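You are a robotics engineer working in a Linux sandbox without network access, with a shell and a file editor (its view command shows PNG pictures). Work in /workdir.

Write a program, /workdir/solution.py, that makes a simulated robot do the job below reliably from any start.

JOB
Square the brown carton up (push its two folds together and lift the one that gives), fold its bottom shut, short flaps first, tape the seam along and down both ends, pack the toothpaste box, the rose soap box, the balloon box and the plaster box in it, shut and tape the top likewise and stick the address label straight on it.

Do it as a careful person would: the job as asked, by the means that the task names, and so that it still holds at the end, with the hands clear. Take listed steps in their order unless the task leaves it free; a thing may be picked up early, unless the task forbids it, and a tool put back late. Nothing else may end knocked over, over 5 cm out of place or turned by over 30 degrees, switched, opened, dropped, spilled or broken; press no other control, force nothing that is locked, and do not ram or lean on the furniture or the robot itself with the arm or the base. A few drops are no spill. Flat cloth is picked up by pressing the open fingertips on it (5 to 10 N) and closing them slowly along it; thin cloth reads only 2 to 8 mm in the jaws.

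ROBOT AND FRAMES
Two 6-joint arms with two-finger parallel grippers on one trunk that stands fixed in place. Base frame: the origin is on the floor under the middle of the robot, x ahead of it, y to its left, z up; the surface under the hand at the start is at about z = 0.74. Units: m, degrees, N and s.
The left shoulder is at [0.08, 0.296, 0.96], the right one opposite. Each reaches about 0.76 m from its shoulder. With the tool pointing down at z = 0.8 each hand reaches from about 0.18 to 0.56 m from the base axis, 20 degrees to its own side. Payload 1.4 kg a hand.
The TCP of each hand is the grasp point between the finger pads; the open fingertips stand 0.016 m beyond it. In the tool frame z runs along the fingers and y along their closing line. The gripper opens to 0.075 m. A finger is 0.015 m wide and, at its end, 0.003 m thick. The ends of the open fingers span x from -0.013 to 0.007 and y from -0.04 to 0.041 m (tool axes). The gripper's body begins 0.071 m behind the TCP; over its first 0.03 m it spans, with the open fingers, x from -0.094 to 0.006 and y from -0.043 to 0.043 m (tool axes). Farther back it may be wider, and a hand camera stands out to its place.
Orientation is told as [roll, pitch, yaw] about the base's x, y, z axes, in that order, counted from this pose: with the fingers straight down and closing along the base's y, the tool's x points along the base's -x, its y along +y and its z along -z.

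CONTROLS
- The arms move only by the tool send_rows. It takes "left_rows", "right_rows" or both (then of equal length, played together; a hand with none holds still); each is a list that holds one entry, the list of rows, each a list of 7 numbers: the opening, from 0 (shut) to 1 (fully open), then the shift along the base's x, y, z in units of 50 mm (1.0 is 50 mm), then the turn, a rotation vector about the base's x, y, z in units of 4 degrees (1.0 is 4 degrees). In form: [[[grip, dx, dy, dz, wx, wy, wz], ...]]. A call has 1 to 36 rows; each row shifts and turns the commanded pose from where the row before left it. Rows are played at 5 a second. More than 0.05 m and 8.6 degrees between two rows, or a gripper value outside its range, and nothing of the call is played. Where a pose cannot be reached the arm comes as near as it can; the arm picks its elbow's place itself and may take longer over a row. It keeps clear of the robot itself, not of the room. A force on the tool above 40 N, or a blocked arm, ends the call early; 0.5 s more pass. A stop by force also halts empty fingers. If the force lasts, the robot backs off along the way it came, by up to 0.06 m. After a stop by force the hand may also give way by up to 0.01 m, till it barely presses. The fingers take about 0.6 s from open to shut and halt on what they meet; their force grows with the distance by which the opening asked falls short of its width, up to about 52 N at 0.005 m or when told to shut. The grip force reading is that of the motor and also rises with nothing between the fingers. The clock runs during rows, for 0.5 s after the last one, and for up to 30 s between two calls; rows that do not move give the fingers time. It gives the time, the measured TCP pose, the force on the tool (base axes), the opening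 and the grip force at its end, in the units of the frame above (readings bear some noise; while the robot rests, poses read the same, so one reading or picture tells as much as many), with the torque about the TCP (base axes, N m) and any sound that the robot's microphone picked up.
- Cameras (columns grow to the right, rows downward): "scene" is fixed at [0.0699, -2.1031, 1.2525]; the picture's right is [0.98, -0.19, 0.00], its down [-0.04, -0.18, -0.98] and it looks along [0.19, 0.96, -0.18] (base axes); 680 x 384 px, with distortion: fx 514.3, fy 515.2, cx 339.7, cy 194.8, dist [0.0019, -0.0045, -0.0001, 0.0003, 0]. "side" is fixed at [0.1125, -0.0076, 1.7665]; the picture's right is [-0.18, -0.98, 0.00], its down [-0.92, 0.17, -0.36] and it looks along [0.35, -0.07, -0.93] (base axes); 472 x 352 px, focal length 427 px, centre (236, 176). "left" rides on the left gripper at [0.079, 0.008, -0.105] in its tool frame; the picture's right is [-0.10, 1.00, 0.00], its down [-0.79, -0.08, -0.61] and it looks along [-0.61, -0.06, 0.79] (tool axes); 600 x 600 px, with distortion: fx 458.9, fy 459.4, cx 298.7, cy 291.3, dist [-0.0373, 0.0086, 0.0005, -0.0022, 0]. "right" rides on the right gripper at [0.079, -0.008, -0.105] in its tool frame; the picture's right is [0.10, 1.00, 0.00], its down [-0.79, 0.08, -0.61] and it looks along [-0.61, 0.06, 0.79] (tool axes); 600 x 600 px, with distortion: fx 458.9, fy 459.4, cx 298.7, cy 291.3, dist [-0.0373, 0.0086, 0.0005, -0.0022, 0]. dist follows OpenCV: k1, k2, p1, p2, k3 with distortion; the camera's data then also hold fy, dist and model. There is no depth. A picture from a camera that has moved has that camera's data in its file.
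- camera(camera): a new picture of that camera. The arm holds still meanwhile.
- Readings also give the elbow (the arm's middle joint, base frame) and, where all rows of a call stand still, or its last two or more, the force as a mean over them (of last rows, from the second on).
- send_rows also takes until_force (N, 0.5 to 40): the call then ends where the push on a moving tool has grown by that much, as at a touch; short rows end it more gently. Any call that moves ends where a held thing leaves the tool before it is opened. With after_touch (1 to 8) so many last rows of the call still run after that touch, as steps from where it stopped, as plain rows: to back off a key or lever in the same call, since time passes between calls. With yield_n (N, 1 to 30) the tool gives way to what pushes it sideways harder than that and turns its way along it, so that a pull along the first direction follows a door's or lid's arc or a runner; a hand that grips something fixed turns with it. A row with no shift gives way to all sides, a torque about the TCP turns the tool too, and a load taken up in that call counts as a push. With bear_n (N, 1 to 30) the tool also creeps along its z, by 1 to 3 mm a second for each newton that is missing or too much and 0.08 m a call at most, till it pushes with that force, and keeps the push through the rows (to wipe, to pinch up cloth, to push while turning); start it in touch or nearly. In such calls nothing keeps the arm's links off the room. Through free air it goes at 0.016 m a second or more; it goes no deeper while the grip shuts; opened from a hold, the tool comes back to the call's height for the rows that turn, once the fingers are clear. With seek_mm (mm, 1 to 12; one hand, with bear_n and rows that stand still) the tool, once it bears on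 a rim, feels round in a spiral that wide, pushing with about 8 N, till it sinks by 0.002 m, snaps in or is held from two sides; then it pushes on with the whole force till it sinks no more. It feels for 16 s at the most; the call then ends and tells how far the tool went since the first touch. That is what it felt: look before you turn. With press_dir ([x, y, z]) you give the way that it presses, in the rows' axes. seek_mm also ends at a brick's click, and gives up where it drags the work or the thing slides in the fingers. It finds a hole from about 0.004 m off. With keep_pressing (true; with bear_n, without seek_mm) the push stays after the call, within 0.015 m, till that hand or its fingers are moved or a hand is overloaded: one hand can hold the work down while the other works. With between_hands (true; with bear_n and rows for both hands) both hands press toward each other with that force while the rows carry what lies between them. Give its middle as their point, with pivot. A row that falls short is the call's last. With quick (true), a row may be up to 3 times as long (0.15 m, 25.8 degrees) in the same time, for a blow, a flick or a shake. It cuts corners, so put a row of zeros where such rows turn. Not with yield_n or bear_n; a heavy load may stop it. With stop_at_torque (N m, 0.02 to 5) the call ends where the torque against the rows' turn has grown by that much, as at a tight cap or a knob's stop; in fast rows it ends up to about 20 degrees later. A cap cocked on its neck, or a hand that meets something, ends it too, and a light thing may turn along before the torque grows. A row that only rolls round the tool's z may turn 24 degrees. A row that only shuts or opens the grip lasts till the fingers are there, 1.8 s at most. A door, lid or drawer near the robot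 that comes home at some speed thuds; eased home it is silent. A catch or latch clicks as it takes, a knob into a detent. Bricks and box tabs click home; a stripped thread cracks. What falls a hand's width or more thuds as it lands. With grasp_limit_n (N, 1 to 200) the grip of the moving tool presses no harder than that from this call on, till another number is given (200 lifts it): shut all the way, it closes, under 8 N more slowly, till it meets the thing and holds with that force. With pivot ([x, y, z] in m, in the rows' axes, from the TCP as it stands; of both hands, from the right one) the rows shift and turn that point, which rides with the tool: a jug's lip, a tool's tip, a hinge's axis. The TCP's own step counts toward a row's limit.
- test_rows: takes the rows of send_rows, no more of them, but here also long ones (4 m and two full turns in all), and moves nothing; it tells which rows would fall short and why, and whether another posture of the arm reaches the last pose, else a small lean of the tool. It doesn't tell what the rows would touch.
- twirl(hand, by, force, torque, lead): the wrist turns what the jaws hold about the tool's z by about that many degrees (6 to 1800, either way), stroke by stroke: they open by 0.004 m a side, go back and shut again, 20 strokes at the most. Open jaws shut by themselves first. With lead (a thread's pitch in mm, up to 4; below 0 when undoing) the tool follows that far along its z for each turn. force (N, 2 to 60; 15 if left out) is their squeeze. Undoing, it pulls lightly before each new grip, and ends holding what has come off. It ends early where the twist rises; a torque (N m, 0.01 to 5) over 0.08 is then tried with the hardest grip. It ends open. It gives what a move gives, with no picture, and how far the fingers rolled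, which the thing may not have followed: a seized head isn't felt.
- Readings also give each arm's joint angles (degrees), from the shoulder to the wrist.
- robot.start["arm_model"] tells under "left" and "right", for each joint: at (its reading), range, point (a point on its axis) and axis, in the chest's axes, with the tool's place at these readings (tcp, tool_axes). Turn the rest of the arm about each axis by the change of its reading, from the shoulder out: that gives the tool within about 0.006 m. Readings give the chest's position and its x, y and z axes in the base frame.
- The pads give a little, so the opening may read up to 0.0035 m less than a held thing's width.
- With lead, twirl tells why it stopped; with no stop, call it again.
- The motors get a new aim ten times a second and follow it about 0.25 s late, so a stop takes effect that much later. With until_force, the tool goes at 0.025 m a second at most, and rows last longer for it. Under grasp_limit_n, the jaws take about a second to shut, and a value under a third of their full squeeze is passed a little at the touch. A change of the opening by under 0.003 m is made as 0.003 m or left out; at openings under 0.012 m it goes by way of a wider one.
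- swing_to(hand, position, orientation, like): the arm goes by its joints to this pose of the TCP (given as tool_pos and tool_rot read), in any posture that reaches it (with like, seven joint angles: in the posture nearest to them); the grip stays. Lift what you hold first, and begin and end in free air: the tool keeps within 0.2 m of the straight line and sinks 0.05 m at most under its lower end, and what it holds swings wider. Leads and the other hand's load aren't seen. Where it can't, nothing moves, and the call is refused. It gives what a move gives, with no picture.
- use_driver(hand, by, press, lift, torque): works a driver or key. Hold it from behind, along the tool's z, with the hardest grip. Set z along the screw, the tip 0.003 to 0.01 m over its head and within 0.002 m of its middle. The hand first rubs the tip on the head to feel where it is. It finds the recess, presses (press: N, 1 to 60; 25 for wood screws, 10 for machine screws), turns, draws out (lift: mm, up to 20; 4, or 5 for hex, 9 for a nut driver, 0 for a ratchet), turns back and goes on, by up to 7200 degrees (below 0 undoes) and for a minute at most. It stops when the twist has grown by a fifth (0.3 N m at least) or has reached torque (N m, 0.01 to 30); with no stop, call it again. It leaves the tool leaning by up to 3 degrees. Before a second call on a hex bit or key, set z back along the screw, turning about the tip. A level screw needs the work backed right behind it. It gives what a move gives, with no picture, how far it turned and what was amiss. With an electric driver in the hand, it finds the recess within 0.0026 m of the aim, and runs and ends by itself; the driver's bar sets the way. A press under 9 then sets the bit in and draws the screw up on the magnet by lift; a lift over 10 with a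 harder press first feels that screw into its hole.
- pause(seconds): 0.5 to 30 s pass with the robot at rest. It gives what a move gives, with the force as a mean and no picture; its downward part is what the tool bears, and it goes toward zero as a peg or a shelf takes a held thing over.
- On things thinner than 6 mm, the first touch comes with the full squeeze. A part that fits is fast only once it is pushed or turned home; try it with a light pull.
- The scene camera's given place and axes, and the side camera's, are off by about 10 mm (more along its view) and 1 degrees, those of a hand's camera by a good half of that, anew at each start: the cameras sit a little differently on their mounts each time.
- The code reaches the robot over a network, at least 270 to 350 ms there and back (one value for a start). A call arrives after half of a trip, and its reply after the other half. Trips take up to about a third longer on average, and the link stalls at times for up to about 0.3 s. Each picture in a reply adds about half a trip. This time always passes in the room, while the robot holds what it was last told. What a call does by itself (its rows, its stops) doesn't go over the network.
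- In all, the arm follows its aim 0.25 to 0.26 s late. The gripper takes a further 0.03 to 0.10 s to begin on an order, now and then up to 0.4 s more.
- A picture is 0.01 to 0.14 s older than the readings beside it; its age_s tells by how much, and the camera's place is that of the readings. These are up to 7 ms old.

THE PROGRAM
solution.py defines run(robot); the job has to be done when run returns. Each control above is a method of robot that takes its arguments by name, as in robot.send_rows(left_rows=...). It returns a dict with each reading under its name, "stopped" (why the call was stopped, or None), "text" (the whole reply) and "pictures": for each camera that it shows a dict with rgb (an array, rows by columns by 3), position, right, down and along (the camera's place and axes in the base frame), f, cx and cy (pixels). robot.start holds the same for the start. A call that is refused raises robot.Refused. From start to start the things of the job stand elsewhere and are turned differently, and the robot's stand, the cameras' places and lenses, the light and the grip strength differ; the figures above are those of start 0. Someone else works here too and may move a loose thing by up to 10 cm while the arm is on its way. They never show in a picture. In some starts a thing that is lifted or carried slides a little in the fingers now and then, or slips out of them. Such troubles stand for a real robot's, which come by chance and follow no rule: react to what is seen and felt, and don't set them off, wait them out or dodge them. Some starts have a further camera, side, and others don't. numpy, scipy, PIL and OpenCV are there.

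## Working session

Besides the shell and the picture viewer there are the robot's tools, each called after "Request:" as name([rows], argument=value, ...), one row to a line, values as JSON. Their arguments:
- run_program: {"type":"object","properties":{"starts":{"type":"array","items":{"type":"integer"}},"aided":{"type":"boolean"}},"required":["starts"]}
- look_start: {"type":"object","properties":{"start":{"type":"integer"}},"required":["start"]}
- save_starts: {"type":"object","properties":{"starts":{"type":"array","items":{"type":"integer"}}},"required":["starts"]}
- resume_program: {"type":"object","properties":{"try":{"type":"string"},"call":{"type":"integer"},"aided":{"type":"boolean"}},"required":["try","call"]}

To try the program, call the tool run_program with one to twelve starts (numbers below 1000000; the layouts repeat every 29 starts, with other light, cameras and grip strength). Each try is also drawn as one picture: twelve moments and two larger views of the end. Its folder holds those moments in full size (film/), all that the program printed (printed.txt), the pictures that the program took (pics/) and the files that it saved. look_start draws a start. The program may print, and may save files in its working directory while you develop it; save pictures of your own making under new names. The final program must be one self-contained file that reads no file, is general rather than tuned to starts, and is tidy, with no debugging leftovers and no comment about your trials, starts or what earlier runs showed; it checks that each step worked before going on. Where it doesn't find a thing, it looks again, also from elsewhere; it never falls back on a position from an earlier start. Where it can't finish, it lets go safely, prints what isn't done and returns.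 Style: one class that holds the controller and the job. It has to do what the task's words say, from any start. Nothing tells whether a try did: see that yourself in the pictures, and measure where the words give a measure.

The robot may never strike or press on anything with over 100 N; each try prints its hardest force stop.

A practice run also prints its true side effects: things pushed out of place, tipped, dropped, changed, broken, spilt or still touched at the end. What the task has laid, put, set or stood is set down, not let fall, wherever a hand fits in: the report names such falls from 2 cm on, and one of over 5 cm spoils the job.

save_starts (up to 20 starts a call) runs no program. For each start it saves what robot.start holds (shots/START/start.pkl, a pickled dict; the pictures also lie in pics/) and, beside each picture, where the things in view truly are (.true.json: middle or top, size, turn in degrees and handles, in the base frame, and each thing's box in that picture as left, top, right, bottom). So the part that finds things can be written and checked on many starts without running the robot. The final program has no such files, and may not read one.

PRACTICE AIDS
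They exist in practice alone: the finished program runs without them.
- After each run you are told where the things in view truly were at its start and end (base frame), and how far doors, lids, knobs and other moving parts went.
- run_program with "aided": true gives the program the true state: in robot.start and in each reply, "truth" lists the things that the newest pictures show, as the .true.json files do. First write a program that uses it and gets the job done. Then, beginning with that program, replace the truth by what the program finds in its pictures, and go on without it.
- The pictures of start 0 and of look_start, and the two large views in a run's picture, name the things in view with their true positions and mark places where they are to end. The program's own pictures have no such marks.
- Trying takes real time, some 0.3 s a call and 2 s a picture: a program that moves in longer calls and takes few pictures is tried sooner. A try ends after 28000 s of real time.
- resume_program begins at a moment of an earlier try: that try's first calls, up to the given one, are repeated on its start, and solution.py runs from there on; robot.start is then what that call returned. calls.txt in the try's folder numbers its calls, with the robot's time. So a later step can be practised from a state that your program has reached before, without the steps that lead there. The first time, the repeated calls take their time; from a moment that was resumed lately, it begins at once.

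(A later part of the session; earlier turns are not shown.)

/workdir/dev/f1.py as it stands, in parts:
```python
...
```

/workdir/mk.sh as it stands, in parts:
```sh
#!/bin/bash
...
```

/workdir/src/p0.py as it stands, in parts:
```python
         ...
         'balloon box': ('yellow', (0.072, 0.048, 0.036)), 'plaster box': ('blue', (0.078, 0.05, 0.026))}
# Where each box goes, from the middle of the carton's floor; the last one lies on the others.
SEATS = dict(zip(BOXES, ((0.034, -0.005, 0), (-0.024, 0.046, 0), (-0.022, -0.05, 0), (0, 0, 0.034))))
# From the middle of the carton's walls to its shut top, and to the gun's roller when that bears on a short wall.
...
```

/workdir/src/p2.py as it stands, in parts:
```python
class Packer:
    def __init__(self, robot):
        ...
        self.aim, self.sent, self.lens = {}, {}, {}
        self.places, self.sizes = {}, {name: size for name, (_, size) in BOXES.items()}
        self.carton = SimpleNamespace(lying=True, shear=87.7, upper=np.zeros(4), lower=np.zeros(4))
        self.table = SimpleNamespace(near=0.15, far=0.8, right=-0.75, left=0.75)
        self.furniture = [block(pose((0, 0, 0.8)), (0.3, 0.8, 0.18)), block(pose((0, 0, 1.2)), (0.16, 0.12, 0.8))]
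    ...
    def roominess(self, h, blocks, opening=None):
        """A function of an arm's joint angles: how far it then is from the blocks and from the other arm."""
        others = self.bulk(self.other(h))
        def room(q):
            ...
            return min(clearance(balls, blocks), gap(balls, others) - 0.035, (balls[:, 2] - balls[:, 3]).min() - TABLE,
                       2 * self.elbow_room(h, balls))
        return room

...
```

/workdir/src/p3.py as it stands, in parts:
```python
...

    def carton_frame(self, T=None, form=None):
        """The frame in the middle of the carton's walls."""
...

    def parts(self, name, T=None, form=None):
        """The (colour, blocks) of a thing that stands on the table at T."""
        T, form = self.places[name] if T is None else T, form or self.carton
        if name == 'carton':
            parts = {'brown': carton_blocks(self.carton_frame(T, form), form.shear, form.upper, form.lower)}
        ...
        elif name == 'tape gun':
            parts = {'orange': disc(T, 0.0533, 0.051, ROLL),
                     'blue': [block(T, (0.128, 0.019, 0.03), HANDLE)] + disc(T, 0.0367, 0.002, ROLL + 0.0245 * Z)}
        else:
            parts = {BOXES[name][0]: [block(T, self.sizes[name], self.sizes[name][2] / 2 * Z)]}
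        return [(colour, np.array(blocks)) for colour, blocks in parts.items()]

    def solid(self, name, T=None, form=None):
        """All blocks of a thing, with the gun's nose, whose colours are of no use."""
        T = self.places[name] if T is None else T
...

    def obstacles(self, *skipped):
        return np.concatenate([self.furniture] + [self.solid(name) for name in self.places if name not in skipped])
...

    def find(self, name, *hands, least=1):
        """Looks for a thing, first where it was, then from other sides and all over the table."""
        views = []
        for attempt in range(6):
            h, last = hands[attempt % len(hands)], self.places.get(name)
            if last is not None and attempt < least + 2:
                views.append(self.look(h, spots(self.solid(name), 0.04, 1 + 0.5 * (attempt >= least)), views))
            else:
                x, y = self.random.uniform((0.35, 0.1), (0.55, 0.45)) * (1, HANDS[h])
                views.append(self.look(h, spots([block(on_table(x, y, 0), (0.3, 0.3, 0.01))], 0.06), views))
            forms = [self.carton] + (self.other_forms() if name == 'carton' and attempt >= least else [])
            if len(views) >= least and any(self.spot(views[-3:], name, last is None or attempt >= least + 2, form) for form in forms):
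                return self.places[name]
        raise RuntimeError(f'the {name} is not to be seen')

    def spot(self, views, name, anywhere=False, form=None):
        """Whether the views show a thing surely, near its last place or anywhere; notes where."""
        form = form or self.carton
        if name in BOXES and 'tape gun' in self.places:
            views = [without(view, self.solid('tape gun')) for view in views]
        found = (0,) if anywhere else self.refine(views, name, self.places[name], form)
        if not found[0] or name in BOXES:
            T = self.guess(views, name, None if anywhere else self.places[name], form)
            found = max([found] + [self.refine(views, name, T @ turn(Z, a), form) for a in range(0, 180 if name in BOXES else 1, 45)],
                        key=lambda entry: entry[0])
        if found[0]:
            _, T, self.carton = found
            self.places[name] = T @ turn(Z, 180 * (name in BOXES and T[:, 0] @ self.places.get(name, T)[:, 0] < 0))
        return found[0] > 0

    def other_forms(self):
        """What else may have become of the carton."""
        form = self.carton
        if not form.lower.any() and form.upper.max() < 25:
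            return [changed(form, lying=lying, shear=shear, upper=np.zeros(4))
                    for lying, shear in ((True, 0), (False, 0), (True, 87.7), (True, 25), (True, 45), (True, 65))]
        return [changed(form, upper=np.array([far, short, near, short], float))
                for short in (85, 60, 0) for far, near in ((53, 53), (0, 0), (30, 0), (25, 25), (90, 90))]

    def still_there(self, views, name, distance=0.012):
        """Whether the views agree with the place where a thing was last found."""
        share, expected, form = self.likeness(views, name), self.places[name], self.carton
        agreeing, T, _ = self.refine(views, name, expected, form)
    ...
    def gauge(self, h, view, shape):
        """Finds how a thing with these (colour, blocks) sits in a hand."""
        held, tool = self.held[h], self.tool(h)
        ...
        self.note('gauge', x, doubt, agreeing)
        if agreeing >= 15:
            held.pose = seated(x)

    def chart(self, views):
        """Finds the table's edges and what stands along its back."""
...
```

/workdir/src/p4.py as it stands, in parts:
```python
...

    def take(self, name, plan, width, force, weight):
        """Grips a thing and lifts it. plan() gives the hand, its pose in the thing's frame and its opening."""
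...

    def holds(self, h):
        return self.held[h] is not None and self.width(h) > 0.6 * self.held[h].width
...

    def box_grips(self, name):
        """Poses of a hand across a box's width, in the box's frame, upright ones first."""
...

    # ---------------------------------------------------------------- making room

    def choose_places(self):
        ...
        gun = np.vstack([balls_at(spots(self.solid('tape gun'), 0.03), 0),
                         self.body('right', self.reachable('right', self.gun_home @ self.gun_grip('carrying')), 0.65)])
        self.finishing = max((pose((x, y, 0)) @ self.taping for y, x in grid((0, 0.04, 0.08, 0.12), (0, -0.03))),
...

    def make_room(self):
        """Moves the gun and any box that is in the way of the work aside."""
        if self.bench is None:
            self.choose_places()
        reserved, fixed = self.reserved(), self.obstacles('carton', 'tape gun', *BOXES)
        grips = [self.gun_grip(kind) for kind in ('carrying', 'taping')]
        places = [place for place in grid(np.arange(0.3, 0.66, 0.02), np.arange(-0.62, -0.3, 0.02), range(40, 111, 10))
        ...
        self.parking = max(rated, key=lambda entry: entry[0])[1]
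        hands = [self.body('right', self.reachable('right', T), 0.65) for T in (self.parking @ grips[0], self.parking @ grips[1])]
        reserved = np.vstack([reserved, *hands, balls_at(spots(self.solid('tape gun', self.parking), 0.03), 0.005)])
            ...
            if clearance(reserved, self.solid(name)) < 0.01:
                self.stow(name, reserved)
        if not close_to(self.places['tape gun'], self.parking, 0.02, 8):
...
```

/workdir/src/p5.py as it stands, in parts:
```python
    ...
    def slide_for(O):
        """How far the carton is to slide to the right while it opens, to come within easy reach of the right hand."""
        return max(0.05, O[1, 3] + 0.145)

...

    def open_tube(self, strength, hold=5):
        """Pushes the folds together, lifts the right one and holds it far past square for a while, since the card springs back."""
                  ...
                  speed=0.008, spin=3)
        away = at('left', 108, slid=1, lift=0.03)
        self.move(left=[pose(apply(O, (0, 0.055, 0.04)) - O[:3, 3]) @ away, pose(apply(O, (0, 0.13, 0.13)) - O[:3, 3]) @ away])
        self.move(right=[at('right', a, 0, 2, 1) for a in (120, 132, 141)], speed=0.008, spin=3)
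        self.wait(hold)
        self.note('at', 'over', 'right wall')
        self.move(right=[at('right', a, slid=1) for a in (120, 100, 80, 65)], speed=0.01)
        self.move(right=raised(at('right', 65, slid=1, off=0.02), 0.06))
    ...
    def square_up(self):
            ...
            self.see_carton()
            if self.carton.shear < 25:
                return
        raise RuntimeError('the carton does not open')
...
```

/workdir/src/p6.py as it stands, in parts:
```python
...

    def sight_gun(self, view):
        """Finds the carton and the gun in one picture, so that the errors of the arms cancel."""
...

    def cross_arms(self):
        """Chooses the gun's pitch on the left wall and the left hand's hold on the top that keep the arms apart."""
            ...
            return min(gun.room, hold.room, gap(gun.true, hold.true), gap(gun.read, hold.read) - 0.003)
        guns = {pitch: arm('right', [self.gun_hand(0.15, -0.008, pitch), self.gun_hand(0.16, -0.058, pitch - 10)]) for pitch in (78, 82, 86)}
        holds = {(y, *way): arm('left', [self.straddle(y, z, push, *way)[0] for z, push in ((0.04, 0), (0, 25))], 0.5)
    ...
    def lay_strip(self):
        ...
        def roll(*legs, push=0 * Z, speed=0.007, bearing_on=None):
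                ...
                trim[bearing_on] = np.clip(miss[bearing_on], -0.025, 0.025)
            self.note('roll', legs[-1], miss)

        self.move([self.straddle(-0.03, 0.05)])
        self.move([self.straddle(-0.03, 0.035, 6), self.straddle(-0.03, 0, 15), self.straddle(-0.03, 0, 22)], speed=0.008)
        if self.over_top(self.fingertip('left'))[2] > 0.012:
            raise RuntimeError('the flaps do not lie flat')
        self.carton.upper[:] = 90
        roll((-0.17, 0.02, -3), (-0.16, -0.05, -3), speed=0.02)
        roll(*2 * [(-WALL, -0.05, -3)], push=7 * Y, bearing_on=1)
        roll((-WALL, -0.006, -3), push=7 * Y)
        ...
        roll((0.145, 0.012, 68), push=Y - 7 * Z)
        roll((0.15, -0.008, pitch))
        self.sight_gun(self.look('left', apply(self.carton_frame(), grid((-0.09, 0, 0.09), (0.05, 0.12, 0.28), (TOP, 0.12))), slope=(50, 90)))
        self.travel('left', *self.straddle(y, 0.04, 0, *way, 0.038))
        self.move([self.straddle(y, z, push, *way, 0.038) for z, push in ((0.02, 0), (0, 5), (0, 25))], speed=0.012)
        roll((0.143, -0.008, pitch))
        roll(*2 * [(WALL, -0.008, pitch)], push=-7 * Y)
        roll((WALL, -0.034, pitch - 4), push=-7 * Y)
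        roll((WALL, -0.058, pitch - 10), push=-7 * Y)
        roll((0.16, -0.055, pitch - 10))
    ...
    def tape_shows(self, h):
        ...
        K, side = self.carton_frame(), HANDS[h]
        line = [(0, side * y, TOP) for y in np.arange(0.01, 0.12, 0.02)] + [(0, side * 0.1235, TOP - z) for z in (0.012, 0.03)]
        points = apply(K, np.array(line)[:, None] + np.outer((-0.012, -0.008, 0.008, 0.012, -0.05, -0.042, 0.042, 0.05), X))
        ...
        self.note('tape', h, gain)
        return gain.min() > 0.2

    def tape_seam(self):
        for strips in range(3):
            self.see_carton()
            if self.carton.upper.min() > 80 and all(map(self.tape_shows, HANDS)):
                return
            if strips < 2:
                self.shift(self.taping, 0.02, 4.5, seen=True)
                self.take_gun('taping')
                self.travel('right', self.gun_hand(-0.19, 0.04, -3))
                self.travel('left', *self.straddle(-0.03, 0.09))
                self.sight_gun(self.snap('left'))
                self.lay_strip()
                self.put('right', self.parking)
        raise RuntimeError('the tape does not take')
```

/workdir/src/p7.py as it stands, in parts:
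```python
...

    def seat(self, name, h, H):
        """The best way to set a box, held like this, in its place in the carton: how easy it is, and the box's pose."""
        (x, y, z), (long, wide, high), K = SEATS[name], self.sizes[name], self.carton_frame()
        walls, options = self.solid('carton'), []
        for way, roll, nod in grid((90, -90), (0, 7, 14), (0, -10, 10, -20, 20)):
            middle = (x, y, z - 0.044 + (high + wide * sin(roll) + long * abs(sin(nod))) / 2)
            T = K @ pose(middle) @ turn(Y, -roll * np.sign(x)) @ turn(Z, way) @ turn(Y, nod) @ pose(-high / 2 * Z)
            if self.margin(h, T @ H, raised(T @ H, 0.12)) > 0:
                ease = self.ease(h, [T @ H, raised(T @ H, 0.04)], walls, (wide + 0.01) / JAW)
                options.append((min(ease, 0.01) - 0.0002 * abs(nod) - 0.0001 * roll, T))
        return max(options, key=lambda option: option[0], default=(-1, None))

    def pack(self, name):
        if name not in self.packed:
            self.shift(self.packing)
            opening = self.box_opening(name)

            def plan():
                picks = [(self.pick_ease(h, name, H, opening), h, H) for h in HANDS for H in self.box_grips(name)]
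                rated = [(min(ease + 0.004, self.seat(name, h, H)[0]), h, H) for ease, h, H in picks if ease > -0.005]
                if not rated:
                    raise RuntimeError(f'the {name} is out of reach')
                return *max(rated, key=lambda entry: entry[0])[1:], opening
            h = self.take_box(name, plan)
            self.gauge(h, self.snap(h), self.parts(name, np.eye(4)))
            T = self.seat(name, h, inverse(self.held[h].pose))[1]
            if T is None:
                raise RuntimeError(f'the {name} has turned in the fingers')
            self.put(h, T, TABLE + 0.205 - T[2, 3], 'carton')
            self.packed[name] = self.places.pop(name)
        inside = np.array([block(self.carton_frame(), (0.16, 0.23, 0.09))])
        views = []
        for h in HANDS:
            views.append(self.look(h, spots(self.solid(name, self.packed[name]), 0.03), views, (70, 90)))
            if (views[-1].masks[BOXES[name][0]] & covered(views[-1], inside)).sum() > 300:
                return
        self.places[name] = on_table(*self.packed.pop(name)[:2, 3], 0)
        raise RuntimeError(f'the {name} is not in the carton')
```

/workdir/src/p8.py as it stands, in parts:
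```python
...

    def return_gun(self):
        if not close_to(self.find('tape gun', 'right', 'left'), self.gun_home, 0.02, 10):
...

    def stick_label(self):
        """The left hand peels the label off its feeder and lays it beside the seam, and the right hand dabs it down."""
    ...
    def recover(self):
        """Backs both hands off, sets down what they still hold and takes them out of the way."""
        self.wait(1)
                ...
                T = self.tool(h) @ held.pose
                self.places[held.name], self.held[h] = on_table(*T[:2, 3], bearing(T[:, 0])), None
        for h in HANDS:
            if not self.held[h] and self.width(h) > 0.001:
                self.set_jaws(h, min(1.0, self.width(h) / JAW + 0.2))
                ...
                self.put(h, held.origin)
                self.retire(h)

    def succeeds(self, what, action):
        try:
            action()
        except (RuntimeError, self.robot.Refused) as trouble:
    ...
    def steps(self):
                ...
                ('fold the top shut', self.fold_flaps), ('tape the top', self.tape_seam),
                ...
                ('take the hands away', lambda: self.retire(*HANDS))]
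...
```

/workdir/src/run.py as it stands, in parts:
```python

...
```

View /workdir/tmp/m.png

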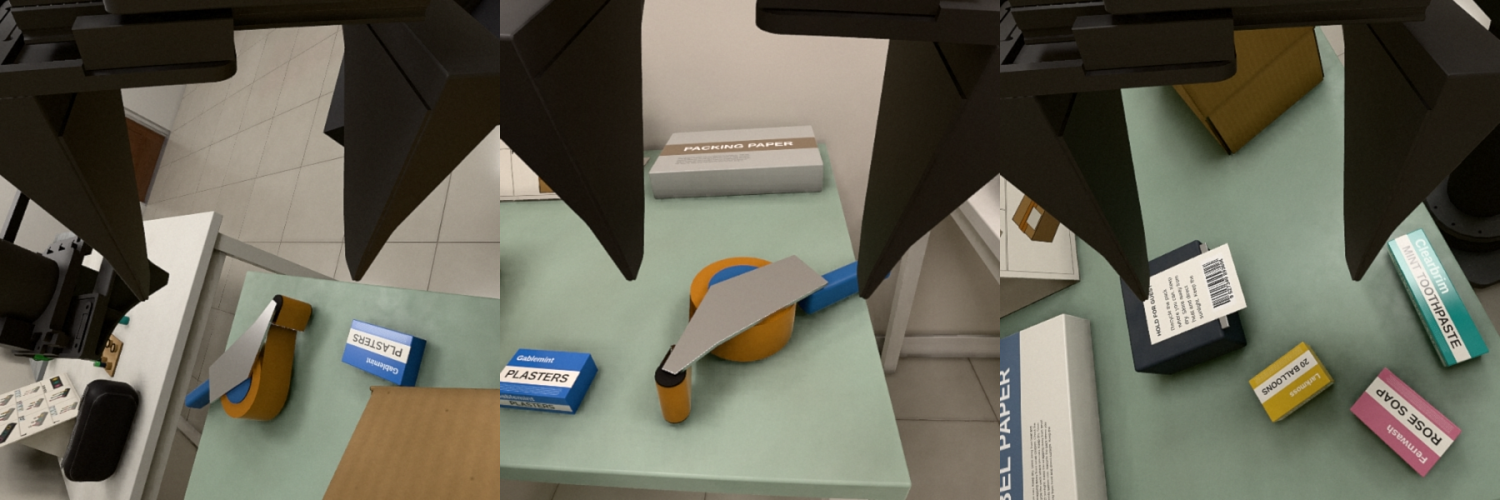

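```bash
cd /workdir && cp -r src old/src_081 && cat > tmp/e1.py <<'EOF'
exec(open('/workdir/tmp/ed.py').read())
# ---- constants
sub('src/p0.py',"""# Where each box goes, from the middle of the carton's floor; the last one lies on the others.
SEATS = dict(zip(BOXES, ((0.034, -0.005, 0), (-0.024, 0.046, 0), (-0.022, -0.05, 0), (0, 0, 0.034))))""",
"""# Where each box goes, from the middle of the carton's floor; the third one lies on the first two.
SEATS = dict(zip(BOXES, ((0.034, -0.005), (-0.024, -0.044), (0, -0.036), (-0.024, 0.054))))""")
# ---- state
sub('src/p2.py',"""        self.places, self.sizes = {}, {name: size for name, (_, size) in BOXES.items()}
        self.carton = SimpleNamespace(lying=True, shear=87.7, upper=np.zeros(4), lower=np.zeros(4))
""","""        self.places, self.fallen, self.misses = {}, set(), []
        # A box's form is its length, width and height as it lies, and the gun's is its roll about its handle.
        self.forms = {'carton': SimpleNamespace(lying=True, shear=87.7, upper=np.zeros(4), lower=np.zeros(4)),
                      'tape gun': 0, 'label': None, **{name: size for name, (_, size) in BOXES.items()}}
""","""                       2 * self.elbow_room(h, balls))
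        return room""","""                       2 * self.elbow_room(h, balls), balls[21, 0] - 0.11)
        return room""",
"how far it then is from the blocks and from the other arm.","how far it then is from the blocks, from the other arm and from the trunk.")
# ---- seeing
sub('src/p3.py',"""    def carton_frame(self, T=None, form=None):""","""    @property
    def carton(self):
        return self.forms['carton']

    def carton_frame(self, T=None, form=None):""",
"""        T, form = self.places[name] if T is None else T, form or self.carton
        if name == 'carton':""","""        T, form = self.places[name] if T is None else T, self.forms[name] if form is None else form
        if name == 'carton':""",
"""            parts = {'orange': disc(T, 0.0533, 0.051, ROLL),
                     'blue': [block(T, (0.128, 0.019, 0.03), HANDLE)] + disc(T, 0.0367, 0.002, ROLL + 0.0245 * Z)}
        else:
            parts = {BOXES[name][0]: [block(T, self.sizes[name], self.sizes[name][2] / 2 * Z)]}""",
"""            T = T @ turn(X, form, 0.029 * Z) @ turn(Y, form / 45, ROLL)
            parts = {'orange': disc(T, 0.0533, 0.051, ROLL),
                     'blue': [block(T, (0.128, 0.019, 0.03), HANDLE)] + disc(T, 0.0367, 0.002, ROLL + 0.0245 * cos(form) * Z),
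                     None: [block(T @ pose((0.112, -0.024, 0.029)) @ turn(Z, -38), (0.1, 0.036, 0.056))]}
        else:
            parts = {BOXES[name][0]: [block(T, form, form[2] / 2 * Z)]}""",
"""    def parts(self, name, T=None, form=None):
        \"\"\"The (colour, blocks) of a thing that stands on the table at T.\"\"\"""","""    def parts(self, name, T=None, form=None, whole=False):
        \"\"\"The (colour, blocks) of a thing that stands on the table at T; parts of no useful colour only for the whole.\"\"\"""",
"for colour, blocks in parts.items()]","for colour, blocks in parts.items() if colour or whole]")
between('src/p3.py',"""        \"\"\"All blocks of a thing, with""","    def obstacles","""        return np.concatenate([blocks for _, blocks in self.parts(name, T, form, True)])

""")
between('src/p3.py',"    def find(self","    def still_there",'''    def find(self, name, *hands, least=1):
        """Looks for a thing, first where it was, then from other sides and all over the table."""
        views, last, lost = [], self.places.get(name), name in self.fallen
        least = max(least, 2 * lost)
        for attempt in range(8):
            h, unsure = hands[attempt % len(hands)], lost or attempt >= least
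            if last is not None and attempt < least + 2:
                points = spots(swollen(self.solid(name), 0.07 * lost), 0.04, 1 + 0.5 * (attempt >= least))
                h = max(hands, key=lambda k: HANDS[k] * last[1, 3]) if abs(last[1, 3]) > 0.25 else h
            else:
                x, y = self.random.uniform((0.35, 0.1), (0.55, 0.45)) * (1, HANDS[h])
                points = spots([block(on_table(x, y, 0), (0.3, 0.3, 0.01))], 0.06)
            views.append(self.look(h, points, views))
            anywhere = lost or last is None or attempt >= least + 2
            if len(views) >= least and self.spot(views[-3:], name, anywhere, self.other_forms(name) * unsure):
                self.fallen.discard(name)
                return self.places[name]
        raise RuntimeError(f'the {name} is not to be seen')

    def spot(self, views, name, anywhere=False, other_forms=()):
        """Whether the views show a thing surely, near its last place or anywhere; notes where and in what form."""
        if name in BOXES and 'tape gun' in self.places:
            views = [without(view, self.solid('tape gun')) for view in views]
        found = []
        for form in (self.forms[name], *other_forms):
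            found.append((0,) if anywhere else self.refine(views, name, self.places[name], form))
            if not found[-1][0] or name in BOXES:
                T = self.guess(views, name, None if anywhere else self.places[name], form)
                found += [self.refine(views, name, T @ turn(Z, a), form) for a in range(0, 180 if name in BOXES else 1, 45)]
            if name == 'carton' and found[-1][0]:
                break
        best = max(found, key=lambda entry: entry[0])
        if best[0]:
            _, T, self.forms[name] = best
            self.places[name] = T @ turn(Z, 180 * (name in BOXES and T[:, 0] @ self.places.get(name, T)[:, 0] < 0))
        return best[0] > 0

    def other_forms(self, name):
        """What else may have become of a thing."""
        form = self.forms[name]
        if name == 'carton' and not form.lower.any() and form.upper.max() < 25:
            return [changed(form, lying=lying, shear=shear, upper=np.zeros(4))
                    for lying, shear in ((True, 0), (False, 0), (True, 87.7), (True, 25), (True, 45), (True, 65))]
        if name == 'carton':
            return [changed(form, upper=np.array([far, short, near, short], float))
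                    for short in (85, 60, 0) for far, near in ((53, 53), (0, 0), (30, 0), (25, 25), (90, 90))]
        if name not in self.fallen:
            return []
        return [size for size in itertools.permutations(form) if size[0] > size[1] and size != form] if name in BOXES else [180 - form]

''')
sub('src/p3.py',"self.likeness(views, name), self.places[name], self.carton","self.likeness(views, name), self.places[name], self.forms[name]",
"""        if agreeing >= 15:
            held.pose = seated(x)
""","""        if agreeing >= 15:
            held.pose = seated(x)
        return agreeing >= 15
""",'"""Finds how a thing with these (colour, blocks) sits in a hand."""','"""Finds how a thing with these (colour, blocks) sits in a hand. Returns whether the view shows that."""')
# ---- taking
between('src/p4.py',"    def take(self","    def holds",'''    def grips(self, name, hands=('right', 'left'), tilts=(0,)):
        """The ways (hand, its pose in the thing's frame, opening) to take a box across its width or the gun by its handle."""
        form = self.forms[name]
        if name in BOXES:
            tip, width = max(0.007, form[2] - 0.019) * Z, form[1] + 0.022
            holds = grid(sorted(range(-30, 46, 5), key=abs), (0, -0.018, 0.018), (0, 180))
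        else:
            tip, width = (-0.052, HANDLE[1] * cos(form), 0.006), 0.049
            holds = ((30, 0, 180), (0, 0, 0), (45, 0, 180), (15, 0, 0), (-15, 0, 0))
        return [(h, pose(tip + abs(tilt) / 2500 * Z) @ turn(Z, way) @ turn(X, tilt, 0.015 * Z) @ pose(off * X) @ turn(Y, lean)
                 @ tip_at((0, 0, 0), -Z, x=X), min(1.0, width / JAW + abs(tilt) / 80))
                for tilt in tilts for lean, off, way in holds for h in hands]

    def pick_ease(self, name, grip, T=None):
        """How well a thing can be taken with a grip, where it is or at T; a grip that has failed there counts for less."""
        h, H, opening = grip
        T = (self.places[name] if T is None else T) @ H
        failures = sum(close_to(T, other, 0.012, 18) for other in self.misses)
        return min(0.012, self.ease(h, [T, raised(T, 0.05)], self.obstacles(name), opening)) - 0.006 * failures

    def take(self, name, plan):
        """Grips a thing in the way that plan() gives and lifts it. Returns the hand."""
        width, force, weight = (self.forms[name][1], 9, 0.5) if name in BOXES else (0.022, 200, 4.7)
        for _ in range(6):
            h, H, opening = plan()
            expected = self.places[name]
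            self.bring(**{h: (raised(expected @ H, 0.06), opening)})
            view = self.snap(h)
            if not (self.spot([view], name) if name in BOXES else self.still_there([view], name)):
                self.find(name, h, self.other(h))
            elif close_to(expected, self.places[name], 0.012, 8):
                T, balls = self.places[name] @ H, balls_at(spots(self.solid(name, np.eye(4)), 0.03, 0.9), 0.004)
                self.go(h, raised(T, 0.04))
                if self.feel(h, T, 10) < 0.008 and self.grip(h, width, force):
                    seat = inverse(self.tool(h)) @ self.places.pop(name)
                    self.held[h] = SimpleNamespace(name=name, pose=turn(X, -wrap(bearing(seat[1:3, 1]), 180)) @ seat,
                                                   width=self.width(h), weight=weight, balls=balls, origin=T @ inverse(H))
                    self.go(h, raised(T, 0.06), speed=0.015)
                    self.check_hold(h)
                    return h
                self.misses.append(T)
                self.set_jaws(h, opening)
                self.go(h, raised(T, 0.06))
        raise RuntimeError(f'the {name} cannot be gripped')

''')
between('src/p4.py',"    def box_grips","    # ---------------------------------------------------------------- making room",'''    def stow(self, name, wanted, reserved=np.zeros((1, 4))):
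        """Sets a thing down outside the reserved room, where it is easily taken again with one of the wanted grips."""
        chosen = SimpleNamespace()

        def plan():
            start, picks = self.places[name], []
            for h in HANDS:
                rated = [(min(0.008, self.pick_ease(name, grip)), grip) for grip in self.grips(name, [h], (0, -20, 20))]
                picks += [pick for pick in sorted(rated, key=lambda entry: -entry[0])[:4] if pick[0] > -0.02]
            places = grid(np.arange(0.25, 0.7, 0.025), np.arange(-0.625, 0.65, 0.025), range(0, 360, 30))
            places = sorted(((0.3 * min(room, 0.03) - 0.006 * length(T[:3, 3] - start[:3, 3]), T) for room, T in
                             self.free_places(name, places, reserved, self.obstacles(name)) if room > 0.008), key=lambda e: -e[0])
            reaches = lambda T, grips: any(self.margin(h, T @ H) > 3 for h, H, _ in grips)
            places = (entry for entry in places if reaches(entry[1], wanted) and reaches(entry[1], (grip for _, grip in picks)))
            rated = []
            for worth, T in itertools.islice(places, 300):
                worth += max(self.pick_ease(name, grip, T) for grip in wanted)
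                rated += [(worth + 2 * ease + self.pick_ease(name, grip, T), grip, T) for ease, grip in picks]
            if not rated:
                raise RuntimeError(f'there is no way to set the {name} aside')
            _, grip, chosen.place = max(rated, key=lambda entry: entry[0])
            return grip
        self.put(self.take(name, plan), chosen.place)

    def carry_gun(self, goal):
        """Brings the gun to a place unless it lies there, by way of another one where no grip suits both ends."""
        name, stowed = 'tape gun', False
        ease = lambda grip: min(0.008, self.pick_ease(name, grip), self.pick_ease(name, grip, goal))
        plan = lambda: max(self.grips(name), key=ease)
        for tries in range(6):
            start = self.find(name, 'right', 'left')
            if self.forms[name]:
                self.turn_gun_over()
            elif close_to(start, goal, 0.02 + 0.003 * tries, 10 + tries):
                return
            elif stowed or ease(plan()) > -0.004:
                self.put(self.take(name, plan), goal)
            else:
                self.stow(name, sorted(self.grips(name), key=lambda grip: -self.pick_ease(name, grip, goal))[:2])
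                stowed = True
        raise RuntimeError('the tape gun cannot be put in its place')

    def turn_gun_over(self):
        raise RuntimeError('the tape gun lies upside down')

''')
sub('src/p4.py',"self.gun_home @ self.gun_grip('carrying')), 0.65)])","self.gun_home @ self.grips('tape gun')[0][1]), 0.65)])",
"grips = [self.gun_grip(kind) for kind in ('carrying', 'taping')]","grips = [H for _, H, _ in self.grips('tape gun', ['right'])[:2]]",
"for T in (self.parking @ grips[0], self.parking @ grips[1])]","for T in self.parking @ np.array(grips)]")
between('src/p4.py',"""                self.stow(name, reserved)""",None,"""                self.stow(name, self.grips(name, ['right' if SEATS[name][1] > 0 else 'left'])[:2], reserved)
        self.carry_gun(self.parking)
""")
sub('src/p4.py',"        if self.bench is None:\n            self.choose_places()\n        reserved, fixed = self.reserved(), self.obstacles('carton', 'tape gun', *BOXES)\n","        reserved, fixed = self.reserved(), self.obstacles('carton', 'tape gun', *BOXES)\n")
# the parking place is chosen once, with the other places
s=open('/workdir/src/p4.py').read()
i=s.index("        reserved, fixed = self.reserved(), self.obstacles('carton', 'tape gun', *BOXES)\n"); j=s.index("        hands = [self.body('right'")
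s=s[:i]+"""        if self.parking is None:
            self.choose_places()
            self.choose_parking()
"""+s[j:]
s=s.replace("""    def make_room(self):""","""    def choose_parking(self):
        \"\"\"Chooses a place for the gun that is out of the way, and where it can be taken both for carrying and for taping.\"\"\"
        fixed, grips = self.obstacles('carton', 'tape gun', *BOXES), [H for _, H, _ in self.grips('tape gun', ['right'])[:2]]
        places = [place for place in grid(np.arange(0.3, 0.66, 0.02), np.arange(-0.62, -0.3, 0.02), range(40, 111, 10))
                  if self.margin('right', *(raised(on_table(*place) @ H, z) for H in grips for z in (0, 0.05))) > 3]
        rated = [(min(room, 0.03, 1.5 * self.ease('right', [T @ H for H in grips], fixed, 0.65)), T)
                 for room, T in self.free_places('tape gun', places, self.reserved(), fixed)]
        if not rated:
            raise RuntimeError('there is no room to lay the tape gun aside')
        self.parking = max(rated, key=lambda entry: entry[0])[1]

    def make_room(self):""")
s=s.replace("""        hands = [self.body('right', self.reachable('right', T), 0.65) for T in self.parking @ np.array(grips)]
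        reserved = np.vstack([reserved, *hands, balls_at(spots(self.solid('tape gun', self.parking), 0.03), 0.005)])""",
"""        hands = [self.body(h, self.reachable(h, self.parking @ H), opening) for h, H, opening in self.grips('tape gun', ['right'])[:2]]
        reserved = np.vstack([self.reserved(), *hands, balls_at(spots(self.solid('tape gun', self.parking, 0), 0.03), 0.005)])""")
open('/workdir/src/p4.py','w').write(s)
# ---- squaring
sub('src/p5.py',"return max(0.05, O[1, 3] + 0.145)","return max(0.01, O[1, 3] + 0.145)",
"""        self.move(left=[pose(apply(O, (0, 0.055, 0.04)) - O[:3, 3]) @ away, pose(apply(O, (0, 0.13, 0.13)) - O[:3, 3]) @ away])
        self.move(right=[at('right', a, 0, 2, 1) for a in (120, 132, 141)], speed=0.008, spin=3)
        self.wait(hold)
        self.note('at', 'over', 'right wall')
""","""        self.move(left=[away(0.055, 0.04), away(0.13, 0.13)])
        self.move(right=[at('right', a, 0, 2, 1) for a in (120, 132, 141)], speed=0.008, spin=3)
        self.move(left=[away(0.12, 0.15), away(0.04, 0.145)])
        self.move(left=[away(0.04, 0.1), away(0.04, 0.096, 5)], speed=0.008)
        self.wait(4)
        self.note('at', 'over', 'right wall')
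        self.move(left=[away(0.04, 0.15), away(0.13, 0.17)], speed=0.02)
""","""        away = at('left', 108, slid=1, lift=0.03)
""","""        away = lambda y, z, push=0: self.pushing('left', O, pose((0, y, z)) @ self.at_fold('left', 108, slide, 0.03), -push * Z)
""","def open_tube(self, strength, hold=5):","def open_tube(self, strength):","if self.carton.shear < 25:\n                return","if self.carton.shear < 5:\n                return")
# ---- taping
between('src/p6.py',"    def sight_gun","    def cross_arms",'''    def sight_gun(self, points, **angles):
        """Finds the carton and the gun in one picture of these points on the carton, so that the errors of the arms cancel."""
        band = block(pose((0.094, -0.045, 0.029)) @ turn(Z, -10), (0.118, 0.02, 0.05))
        tape, views = [('orange', np.array([band, *disc(np.eye(4), 0.0533, 0.051, ROLL)]))], []
        for _ in range(4):
            views.append(self.look('left', apply(self.carton_frame(), points + TOP * Z), views, **angles))
            self.check_hold('right')
            bare = without(views[-1], self.solid('tape gun', self.tool('right') @ self.held['right'].pose))
            agreeing, T, _ = self.refine([bare], 'carton', self.places['carton'], self.carton)
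            if agreeing and close_to(T, self.places['carton'], 0.03, 6) and self.gauge('right', views[-1], tape):
                self.places['carton'] = T
                return
        raise RuntimeError('the carton is not to be seen at the tape gun')

''')
sub('src/p6.py',"[self.gun_hand(0.15, -0.008, pitch), self.gun_hand(0.16, -0.058, pitch - 10)]","[self.gun_hand(0.15, -0.017, pitch), self.gun_hand(0.16, -0.058, pitch - 10)]",
"""            self.note('roll', legs[-1], miss)

        self.move([self.straddle(-0.03, 0.05)])
""","""            self.note('roll', legs[-1], miss)
            return miss

        self.travel('right', self.gun_hand(-0.19, 0.04, -3))
        self.sight_gun(np.vstack([grid((-0.09, 0, 0.09), (-0.12, -0.06, 0), [0]), grid([0], (-0.28, -0.2), (0.05, 0.12, 0.19))]),
                       slope=(25, 55), toward=(-115, -65))
        self.travel('left', *self.straddle(-0.03, 0.09))
        self.move([self.straddle(-0.03, 0.05)])
""","""        roll((0.15, -0.008, pitch))
        self.sight_gun(self.look('left', apply(self.carton_frame(), grid((-0.09, 0, 0.09), (0.05, 0.12, 0.28), (TOP, 0.12))), slope=(50, 90)))
""","""        roll((0.15, -0.012, pitch))
        self.sight_gun(grid((-0.09, 0, 0.09), (0.05, 0.12, 0.28), (0, 0.07)), slope=(50, 90))
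""","""        roll((0.143, -0.008, pitch))
        roll(*2 * [(WALL, -0.008, pitch)], push=-7 * Y)
        roll((WALL, -0.034, pitch - 4), push=-7 * Y)
""","""        trim[1:] = 0
        for depth in (0.017, 0.023, 0.029):
            for along in (0.148, 0.142):
                trim[1:] -= 0.7 * roll((along, -depth, pitch))[1:]
            if roll(*2 * [(WALL, -depth, pitch)], push=-7 * Y)[2] < 0.012:
                break
            roll((0.16, -depth, pitch))
        roll((WALL, -0.036, pitch - 4), push=-7 * Y)
""","for z in (0.012, 0.03)]","for z in (0.014, 0.03, 0.044)]","return gain.min() > 0.2","return gain.min() > 0.3")
between('src/p6.py',"    def tape_seam",None,'''    def tape_seam(self):
        for strips in range(3):
            self.carry_gun(self.parking)
            self.see_carton()
            if self.carton.upper.min() > 80 and all(map(self.tape_shows, HANDS)):
                return
            if strips < 2:
                self.shift(self.taping, 0.02, 4.5, seen=True)
                self.take('tape gun', lambda: self.grips('tape gun', ['right'])[1])
                self.lay_strip()
                self.put('right', self.parking)
        raise RuntimeError('the tape does not take')
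''')
# ---- packing
between('src/p7.py',"    def seat(self","        inside = np.array",'''    def seat(self, name, h, H):
        """The best way to set a box, held like this, in its place in the carton: how easy it is, and the box's pose."""
        (x, y), (long, wide, high), K = SEATS[name], self.forms[name], self.carton_frame()
        walls, options = self.solid('carton'), []
        z = max([0] + [self.forms[other][2] + 0.001 for other in self.packed if name == 'balloon box'])
        for way, roll, nod in grid((90, -90), (0, 7, 14), (0, -10, 10, -20, 20)):
            middle = (x, y, z - 0.044 + (high + wide * sin(roll) + long * abs(sin(nod))) / 2)
            T = K @ pose(middle) @ turn(Y, -roll * np.sign(x)) @ turn(Z, way) @ turn(Y, nod) @ pose(-high / 2 * Z)
            if self.margin(h, T @ H, raised(T @ H, 0.12)) > 0:
                ease = self.ease(h, [T @ H, raised(T @ H, 0.04)], walls, (wide + 0.01) / JAW)
                options.append((min(ease, 0.01) - 0.0002 * abs(nod) - 0.0001 * roll, T))
        return max(options, key=lambda option: option[0], default=(-1, None))

    def packing_grip(self, name):
        """How well the best grip suits both a box where it lies and its place in the carton, and that grip."""
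        picks = [(self.pick_ease(name, grip), grip) for grip in self.grips(name)]
        rated = [(min(ease + 0.004, self.seat(name, *grip[:2])[0]), grip) for ease, grip in picks if ease > -0.02]
        return max(rated, key=lambda entry: entry[0], default=(-1, picks[0][1]))

    def pack(self, name):
        if name not in self.packed:
            self.shift(self.packing)
            if self.packing_grip(name)[0] < -0.003:
                if (np.abs(self.over_top(self.places[name][:3, 3])[:2]) < (0.085, 0.12)).all():
                    self.packed[name] = self.places.pop(name)
                    return
                self.stow(name, sorted(self.grips(name)[:60], key=lambda grip: -self.seat(name, *grip[:2])[0])[:6])
            h = self.take(name, lambda: self.packing_grip(name)[1])
            self.gauge(h, self.snap(h), self.parts(name, np.eye(4)))
            T = self.seat(name, h, inverse(self.held[h].pose))[1]
            if T is None:
                raise RuntimeError(f'the {name} has turned in the fingers')
            self.put(h, T, TABLE + 0.205 - T[2, 3], 'carton')
            self.packed[name] = self.places.pop(name)
''')
sub('src/p7.py',"""        raise RuntimeError(f'the {name} is not in the carton')""","""        self.fallen.add(name)
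        raise RuntimeError(f'the {name} is not in the carton')""")
between('src/p8.py',"    def return_gun","    def stick_label","")
sub('src/p8.py',"('put the tape gun back', self.return_gun)","('put the tape gun back', lambda: self.carry_gun(self.gun_home))",
"""bearing(T[:, 0])), None
""","""bearing(T[:, 0])), None
                self.fallen.add(held.name)
""","""                self.retire(h)

    def succeeds""","""                self.retire(h)
        for name in list(self.fallen):
            self.find(name, *HANDS)

    def succeeds""",'"""Backs both hands off, sets down what they still hold and takes them out of the way."""','"""Backs both hands off, sets down what they still hold and looks for what has fallen."""')
EOF
python3 tmp/e1.py && grep -n "sizes\|gun_grip\|box_grips\|take_box\|box_opening\|take_gun" src/*.py v/job.py v/rep.py; cat v/job.py | cut -c1-220
```

```text
# whole job offline on the program's own beliefs: prints reach and clearance troubles per step
exec(open('/workdir/v/sim.py').read().split("if __name__")[0])
class JobSim(Sim):
    plain=True
    def watch(s):
        c=s.c
        if not s.belief: return
        B={h:c.bulk(h,s.true(h)) for h in HANDS}; A={h:c.body(h,s.true(h),s.w[h]) for h in HANDS}
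        def rec(k,v):
            if v<s.worst.get(k,(1,))[0]: s.worst[k]=(v,s.where())
        rec('arms',gap(A['left'],A['right'])-.008); rec('loads',gap(B['left'],B['right']))
        for h in HANDS:
            rec(h[0]+'-self',c.elbow_room(h,A[h]))
            rec(h[0]+'-furn',clearance(B[h],np.array(c.furniture)))
            rec(h[0]+'-table',(A[h][4:,2]-A[h][4:,3]).min()-TABLE)
            for n in c.places:
                if n=='carton' or n==c.busy: continue
                rec(h[0]+'-'+n[:5],clearance(B[h],c.solid(n)))
            if 'carton' in c.places and c.carton.shear<80 and c.what[:4] not in ('squa','stan','turn','fold'): rec(h[0]+'-carton',clearance(A[h][6:],c.solid('carton'))+.002)
    def where(s):
        f=sys._getframe(); o=[]
        while f:
            if f.f_code.co_name not in ('where','watch','rec','send_rows','play','move','go','<module>','job','<lambda>','<dictcomp>','<listcomp>','pushing','bring','<genexpr>'): o.append(f'{f.f_code.co_name}:{f.f_lineno
            f=f.f_back
        return '<'.join(o[:2])
    def extra(s):
        c=s.c; o=[]
        for h,held in c.held.items():
            if held: T=Packer.chain(c,h,s.true(h))[0]@held.pose; o+=[('white',[block(T,LABEL)])] if held.name=='label' else c.parts(held.name,T)
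        return o
DRIFT=0
class JobDev(SimDev):
    busy=None; what=''; quick=True
    def grip(s,h,width,force): s.play({h:[(s.aim[h],width/JAW)]}); return True
    def holds(s,h): return s.held[h] is not None
    def feel(s,h,T,force):
        T=raised(T,max(0,TABLE+.001-apply(T,TIP*Z)[2])); s.go(h,T,speed=.01); return 0
    def take(s,name,*a): s.busy=name; return super().take(name,*a)
    def put(s,h,*a):
        s.busy=s.held[h].name; super().put(h,*a); s.busy=None
    def pushing(s,h,K,T,force=(0,0,0),at=TIP*Z): return K@T
    def play(s,paths,**kw):
        r=s.robot
        for h,P in paths.items():
            for T,_ in P:
                d,a=map(length,step(s.chain(h,s.reachable(h,T))[0],T)); v=-max(d,a/1000)
                if r.belief and v<min(-.003,r.worst.get(h[0]+'-reach',(1,))[0]): r.worst[h[0]+'-reach']=(v,r.where())
        return Packer.play(s,paths,**kw)
    def spot(s,*a): return True if s.quick else super().spot(*a)
    def still_there(s,*a): return True if s.quick else super().still_there(*a)
    def confirm(s,*a): return None if s.quick else super().confirm(*a)
    def gauge(s,*a): return None if s.quick else super().gauge(*a)
    def note(s,name,*a):
        if name=='cross': s.crossed+=[int(a[1]*1000)]
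    crossed=[]
    def sight_gun(s,v): pass
    def tape_shows(s,h): return s.carton.upper.min()>88
    def fold_flaps(s):
        super().fold_flaps(); s.places['carton']=pose((.006,-.01,0))@s.places['carton']@turn(Z,8+DRIFT)
def start(k,err=0):
    r=JobSim(k,err=err); c=JobDev(r); r.worst={}
    for h in HANDS: c.offsets[h]=r.off[h].copy(); c.mounts[h]=r.mnt[h]; c.rebase(h); c.lens[h]=LENSES[h]
    c.places=dict(r.P); c.table=SimpleNamespace(near=r.tab.near,far=.8,right=r.tab.right,left=r.tab.left)
    c.furniture+=[block(pose((x,y,TABLE))@turn(Y,15),(.2,.1,.29),(.1,0,.145)) for x,y in r.feet]
    for h in HANDS: c.travel(h,c.chain(h,np.array(SURVEY[-1],float))[0])
    r.belief=True; return r,c
def job(k,err=0,only=None):
    r,c=start(k,err); c.crossed=[]; t0=time.process_time(); out=[]
    for what,act in c.steps()[1:]:
        r.worst={}; c.what=what; t=time.process_time(); c.busy='label' if 'label' in what else None
        try: act()
        except RuntimeError as e:
            if 'not in the' not in str(e): out.append(f'  {what}: FAIL {e} '+'<'.join(f'{f.name}:{f.lineno}' for f in traceback.extract_tb(e.__traceback__)[:0:-1][:4])); break
            if 'pack' in what: c.places.pop(what[9:],None)
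            out.append(f'  {what}: {e}') if 'label' in what else None
        bad=[f'{a} {v*1000:.0f} {w}' for a,(v,w) in r.worst.items() if v<0]
        if bad: out.append(f'  {what[:14]}: '+'; '.join(bad))
    print(k,c.crossed,'near %.2f cpu %.0f calls %d pics %d t %.0f'%(c.table.near,time.process_time()-t0,r.n,r.pics,r.rows/5),*out,sep='\n' if out else '',flush=True); return r,c
if __name__=='__main__':
    for k in map(int,sys.argv[1:]): job(k)
```

```bash
cd /workdir && python3 - <<'EOF'
exec(open('/workdir/tmp/ed.py').read())
sub('v/job.py',"def sight_gun(s,v): pass","def sight_gun(s,p,**a): s.look('left',apply(s.carton_frame(),p+TOP*Z),**a)","if 'pack' in what: c.places.pop(what[9:],None)","if 'pack' in what: c.packed[what[9:]]=c.places.pop(what[9:],None); c.fallen.clear()")
EOF
./mk.sh dev/f1.py; (timeout 560 python3 v/job.py 1 4 7 10 > tmp/j1.txt 2>&1 &  timeout 560 python3 v/job.py 2 5 8 26 > tmp/j2.txt 2>&1; wait); cat tmp/j1.txt tmp/j2.txt | grep -v straight | cut -c1-200
```

```text
1
[30, 30]
near 0.31 cpu 106 calls 425 pics 80 t 633
  stand it on en: l-reach -4 stand_up:1259
  tape the botto: l-carton -3 lay_strip:1436<tape_seam:1490; l-reach -6 lay_strip:1435<tape_seam:1490
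  tape the top: l-carton -2 lay_strip:1436<tape_seam:1490
4
[30, 30]
near 0.25 cpu 92 calls 448 pics 83 t 673
  stand it on en: l-reach -4 stand_up:1259
  tape the botto: l-carton -3 lay_strip:1436<tape_seam:1490; l-reach -6 lay_strip:1435<tape_seam:1490
  pack the ballo: l-reach -5 put:992<put:40
  tape the top: l-carton -2 lay_strip:1436<tape_seam:1490
7
[30, 30]
near 0.26 cpu 79 calls 434 pics 82 t 650
  stand it on en: l-reach -4 stand_up:1259
  tape the botto: l-carton -3 lay_strip:1436<tape_seam:1490; l-reach -6 lay_strip:1435<tape_seam:1490
  pack the ballo: l-reach -5 put:992<put:40
  tape the top: l-carton -2 lay_strip:1436<tape_seam:1490
10
[30, 30]
near 0.30 cpu 80 calls 435 pics 82 t 661
  stand it on en: l-reach -4 stand_up:1259
  tape the botto: l-carton -3 lay_strip:1436<tape_seam:1490; l-reach -6 lay_strip:1435<tape_seam:1490
  pack the ballo: l-reach -5 put:992<put:40
  tape the top: l-carton -2 lay_strip:1436<tape_seam:1490
2
[30, 30]
near 0.37 cpu 97 calls 422 pics 80 t 643
  stand it on en: l-reach -15 stand_up:1259
  fold the botto: l-reach -5 fold_flaps:1343<fold_flaps:59
  tape the botto: l-carton -6 lay_strip:1436<tape_seam:1490; l-reach -9 lay_strip:1435<tape_seam:1490
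  pack the tooth: l-reach -7 put:992<put:40
  pack the ballo: l-reach -3 put:992<put:40
  pack the plast: r-reach -5 put:992<put:40
  tape the top: l-carton -2 lay_strip:1436<tape_seam:1490
5
[30, 30]
near 0.20 cpu 87 calls 437 pics 82 t 680
  stand it on en: l-reach -4 stand_up:1259
  tape the botto: l-carton -3 lay_strip:1436<tape_seam:1490; l-reach -6 lay_strip:1435<tape_seam:1490
  pack the ballo: l-reach -5 put:992<put:40
  tape the top: l-carton -2 lay_strip:1436<tape_seam:1490
8
[30, 30]
near 0.37 cpu 90 calls 435 pics 80 t 654
  stand it on en: l-reach -15 stand_up:1259
  fold the botto: l-reach -5 fold_flaps:1343<fold_flaps:59
  tape the botto: l-carton -6 lay_strip:1436<tape_seam:1490; l-reach -9 lay_strip:1435<tape_seam:1490
  pack the tooth: l-reach -7 put:992<put:40
  pack the rose : l-reach -4 put:992<put:40
  pack the plast: r-reach -5 put:992<put:40
  tape the top: l-carton -2 lay_strip:1436<tape_seam:1490
26
[30, 30]
near 0.32 cpu 82 calls 424 pics 79 t 625
  stand it on en: l-reach -12 stand_up:1259
  tape the botto: l-carton -3 lay_strip:1436<tape_seam:1490; l-reach -6 lay_strip:1435<tape_seam:1490
  tape the top: l-carton -2 lay_strip:1436<tape_seam:1490
```

```bash
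cd /workdir && ./mk.sh dev/f1.py && wc solution.py && ls runs | tail -3
```

```text
  1806  12582 104096 solution.py
081_start5
081_start7
081_start8
```

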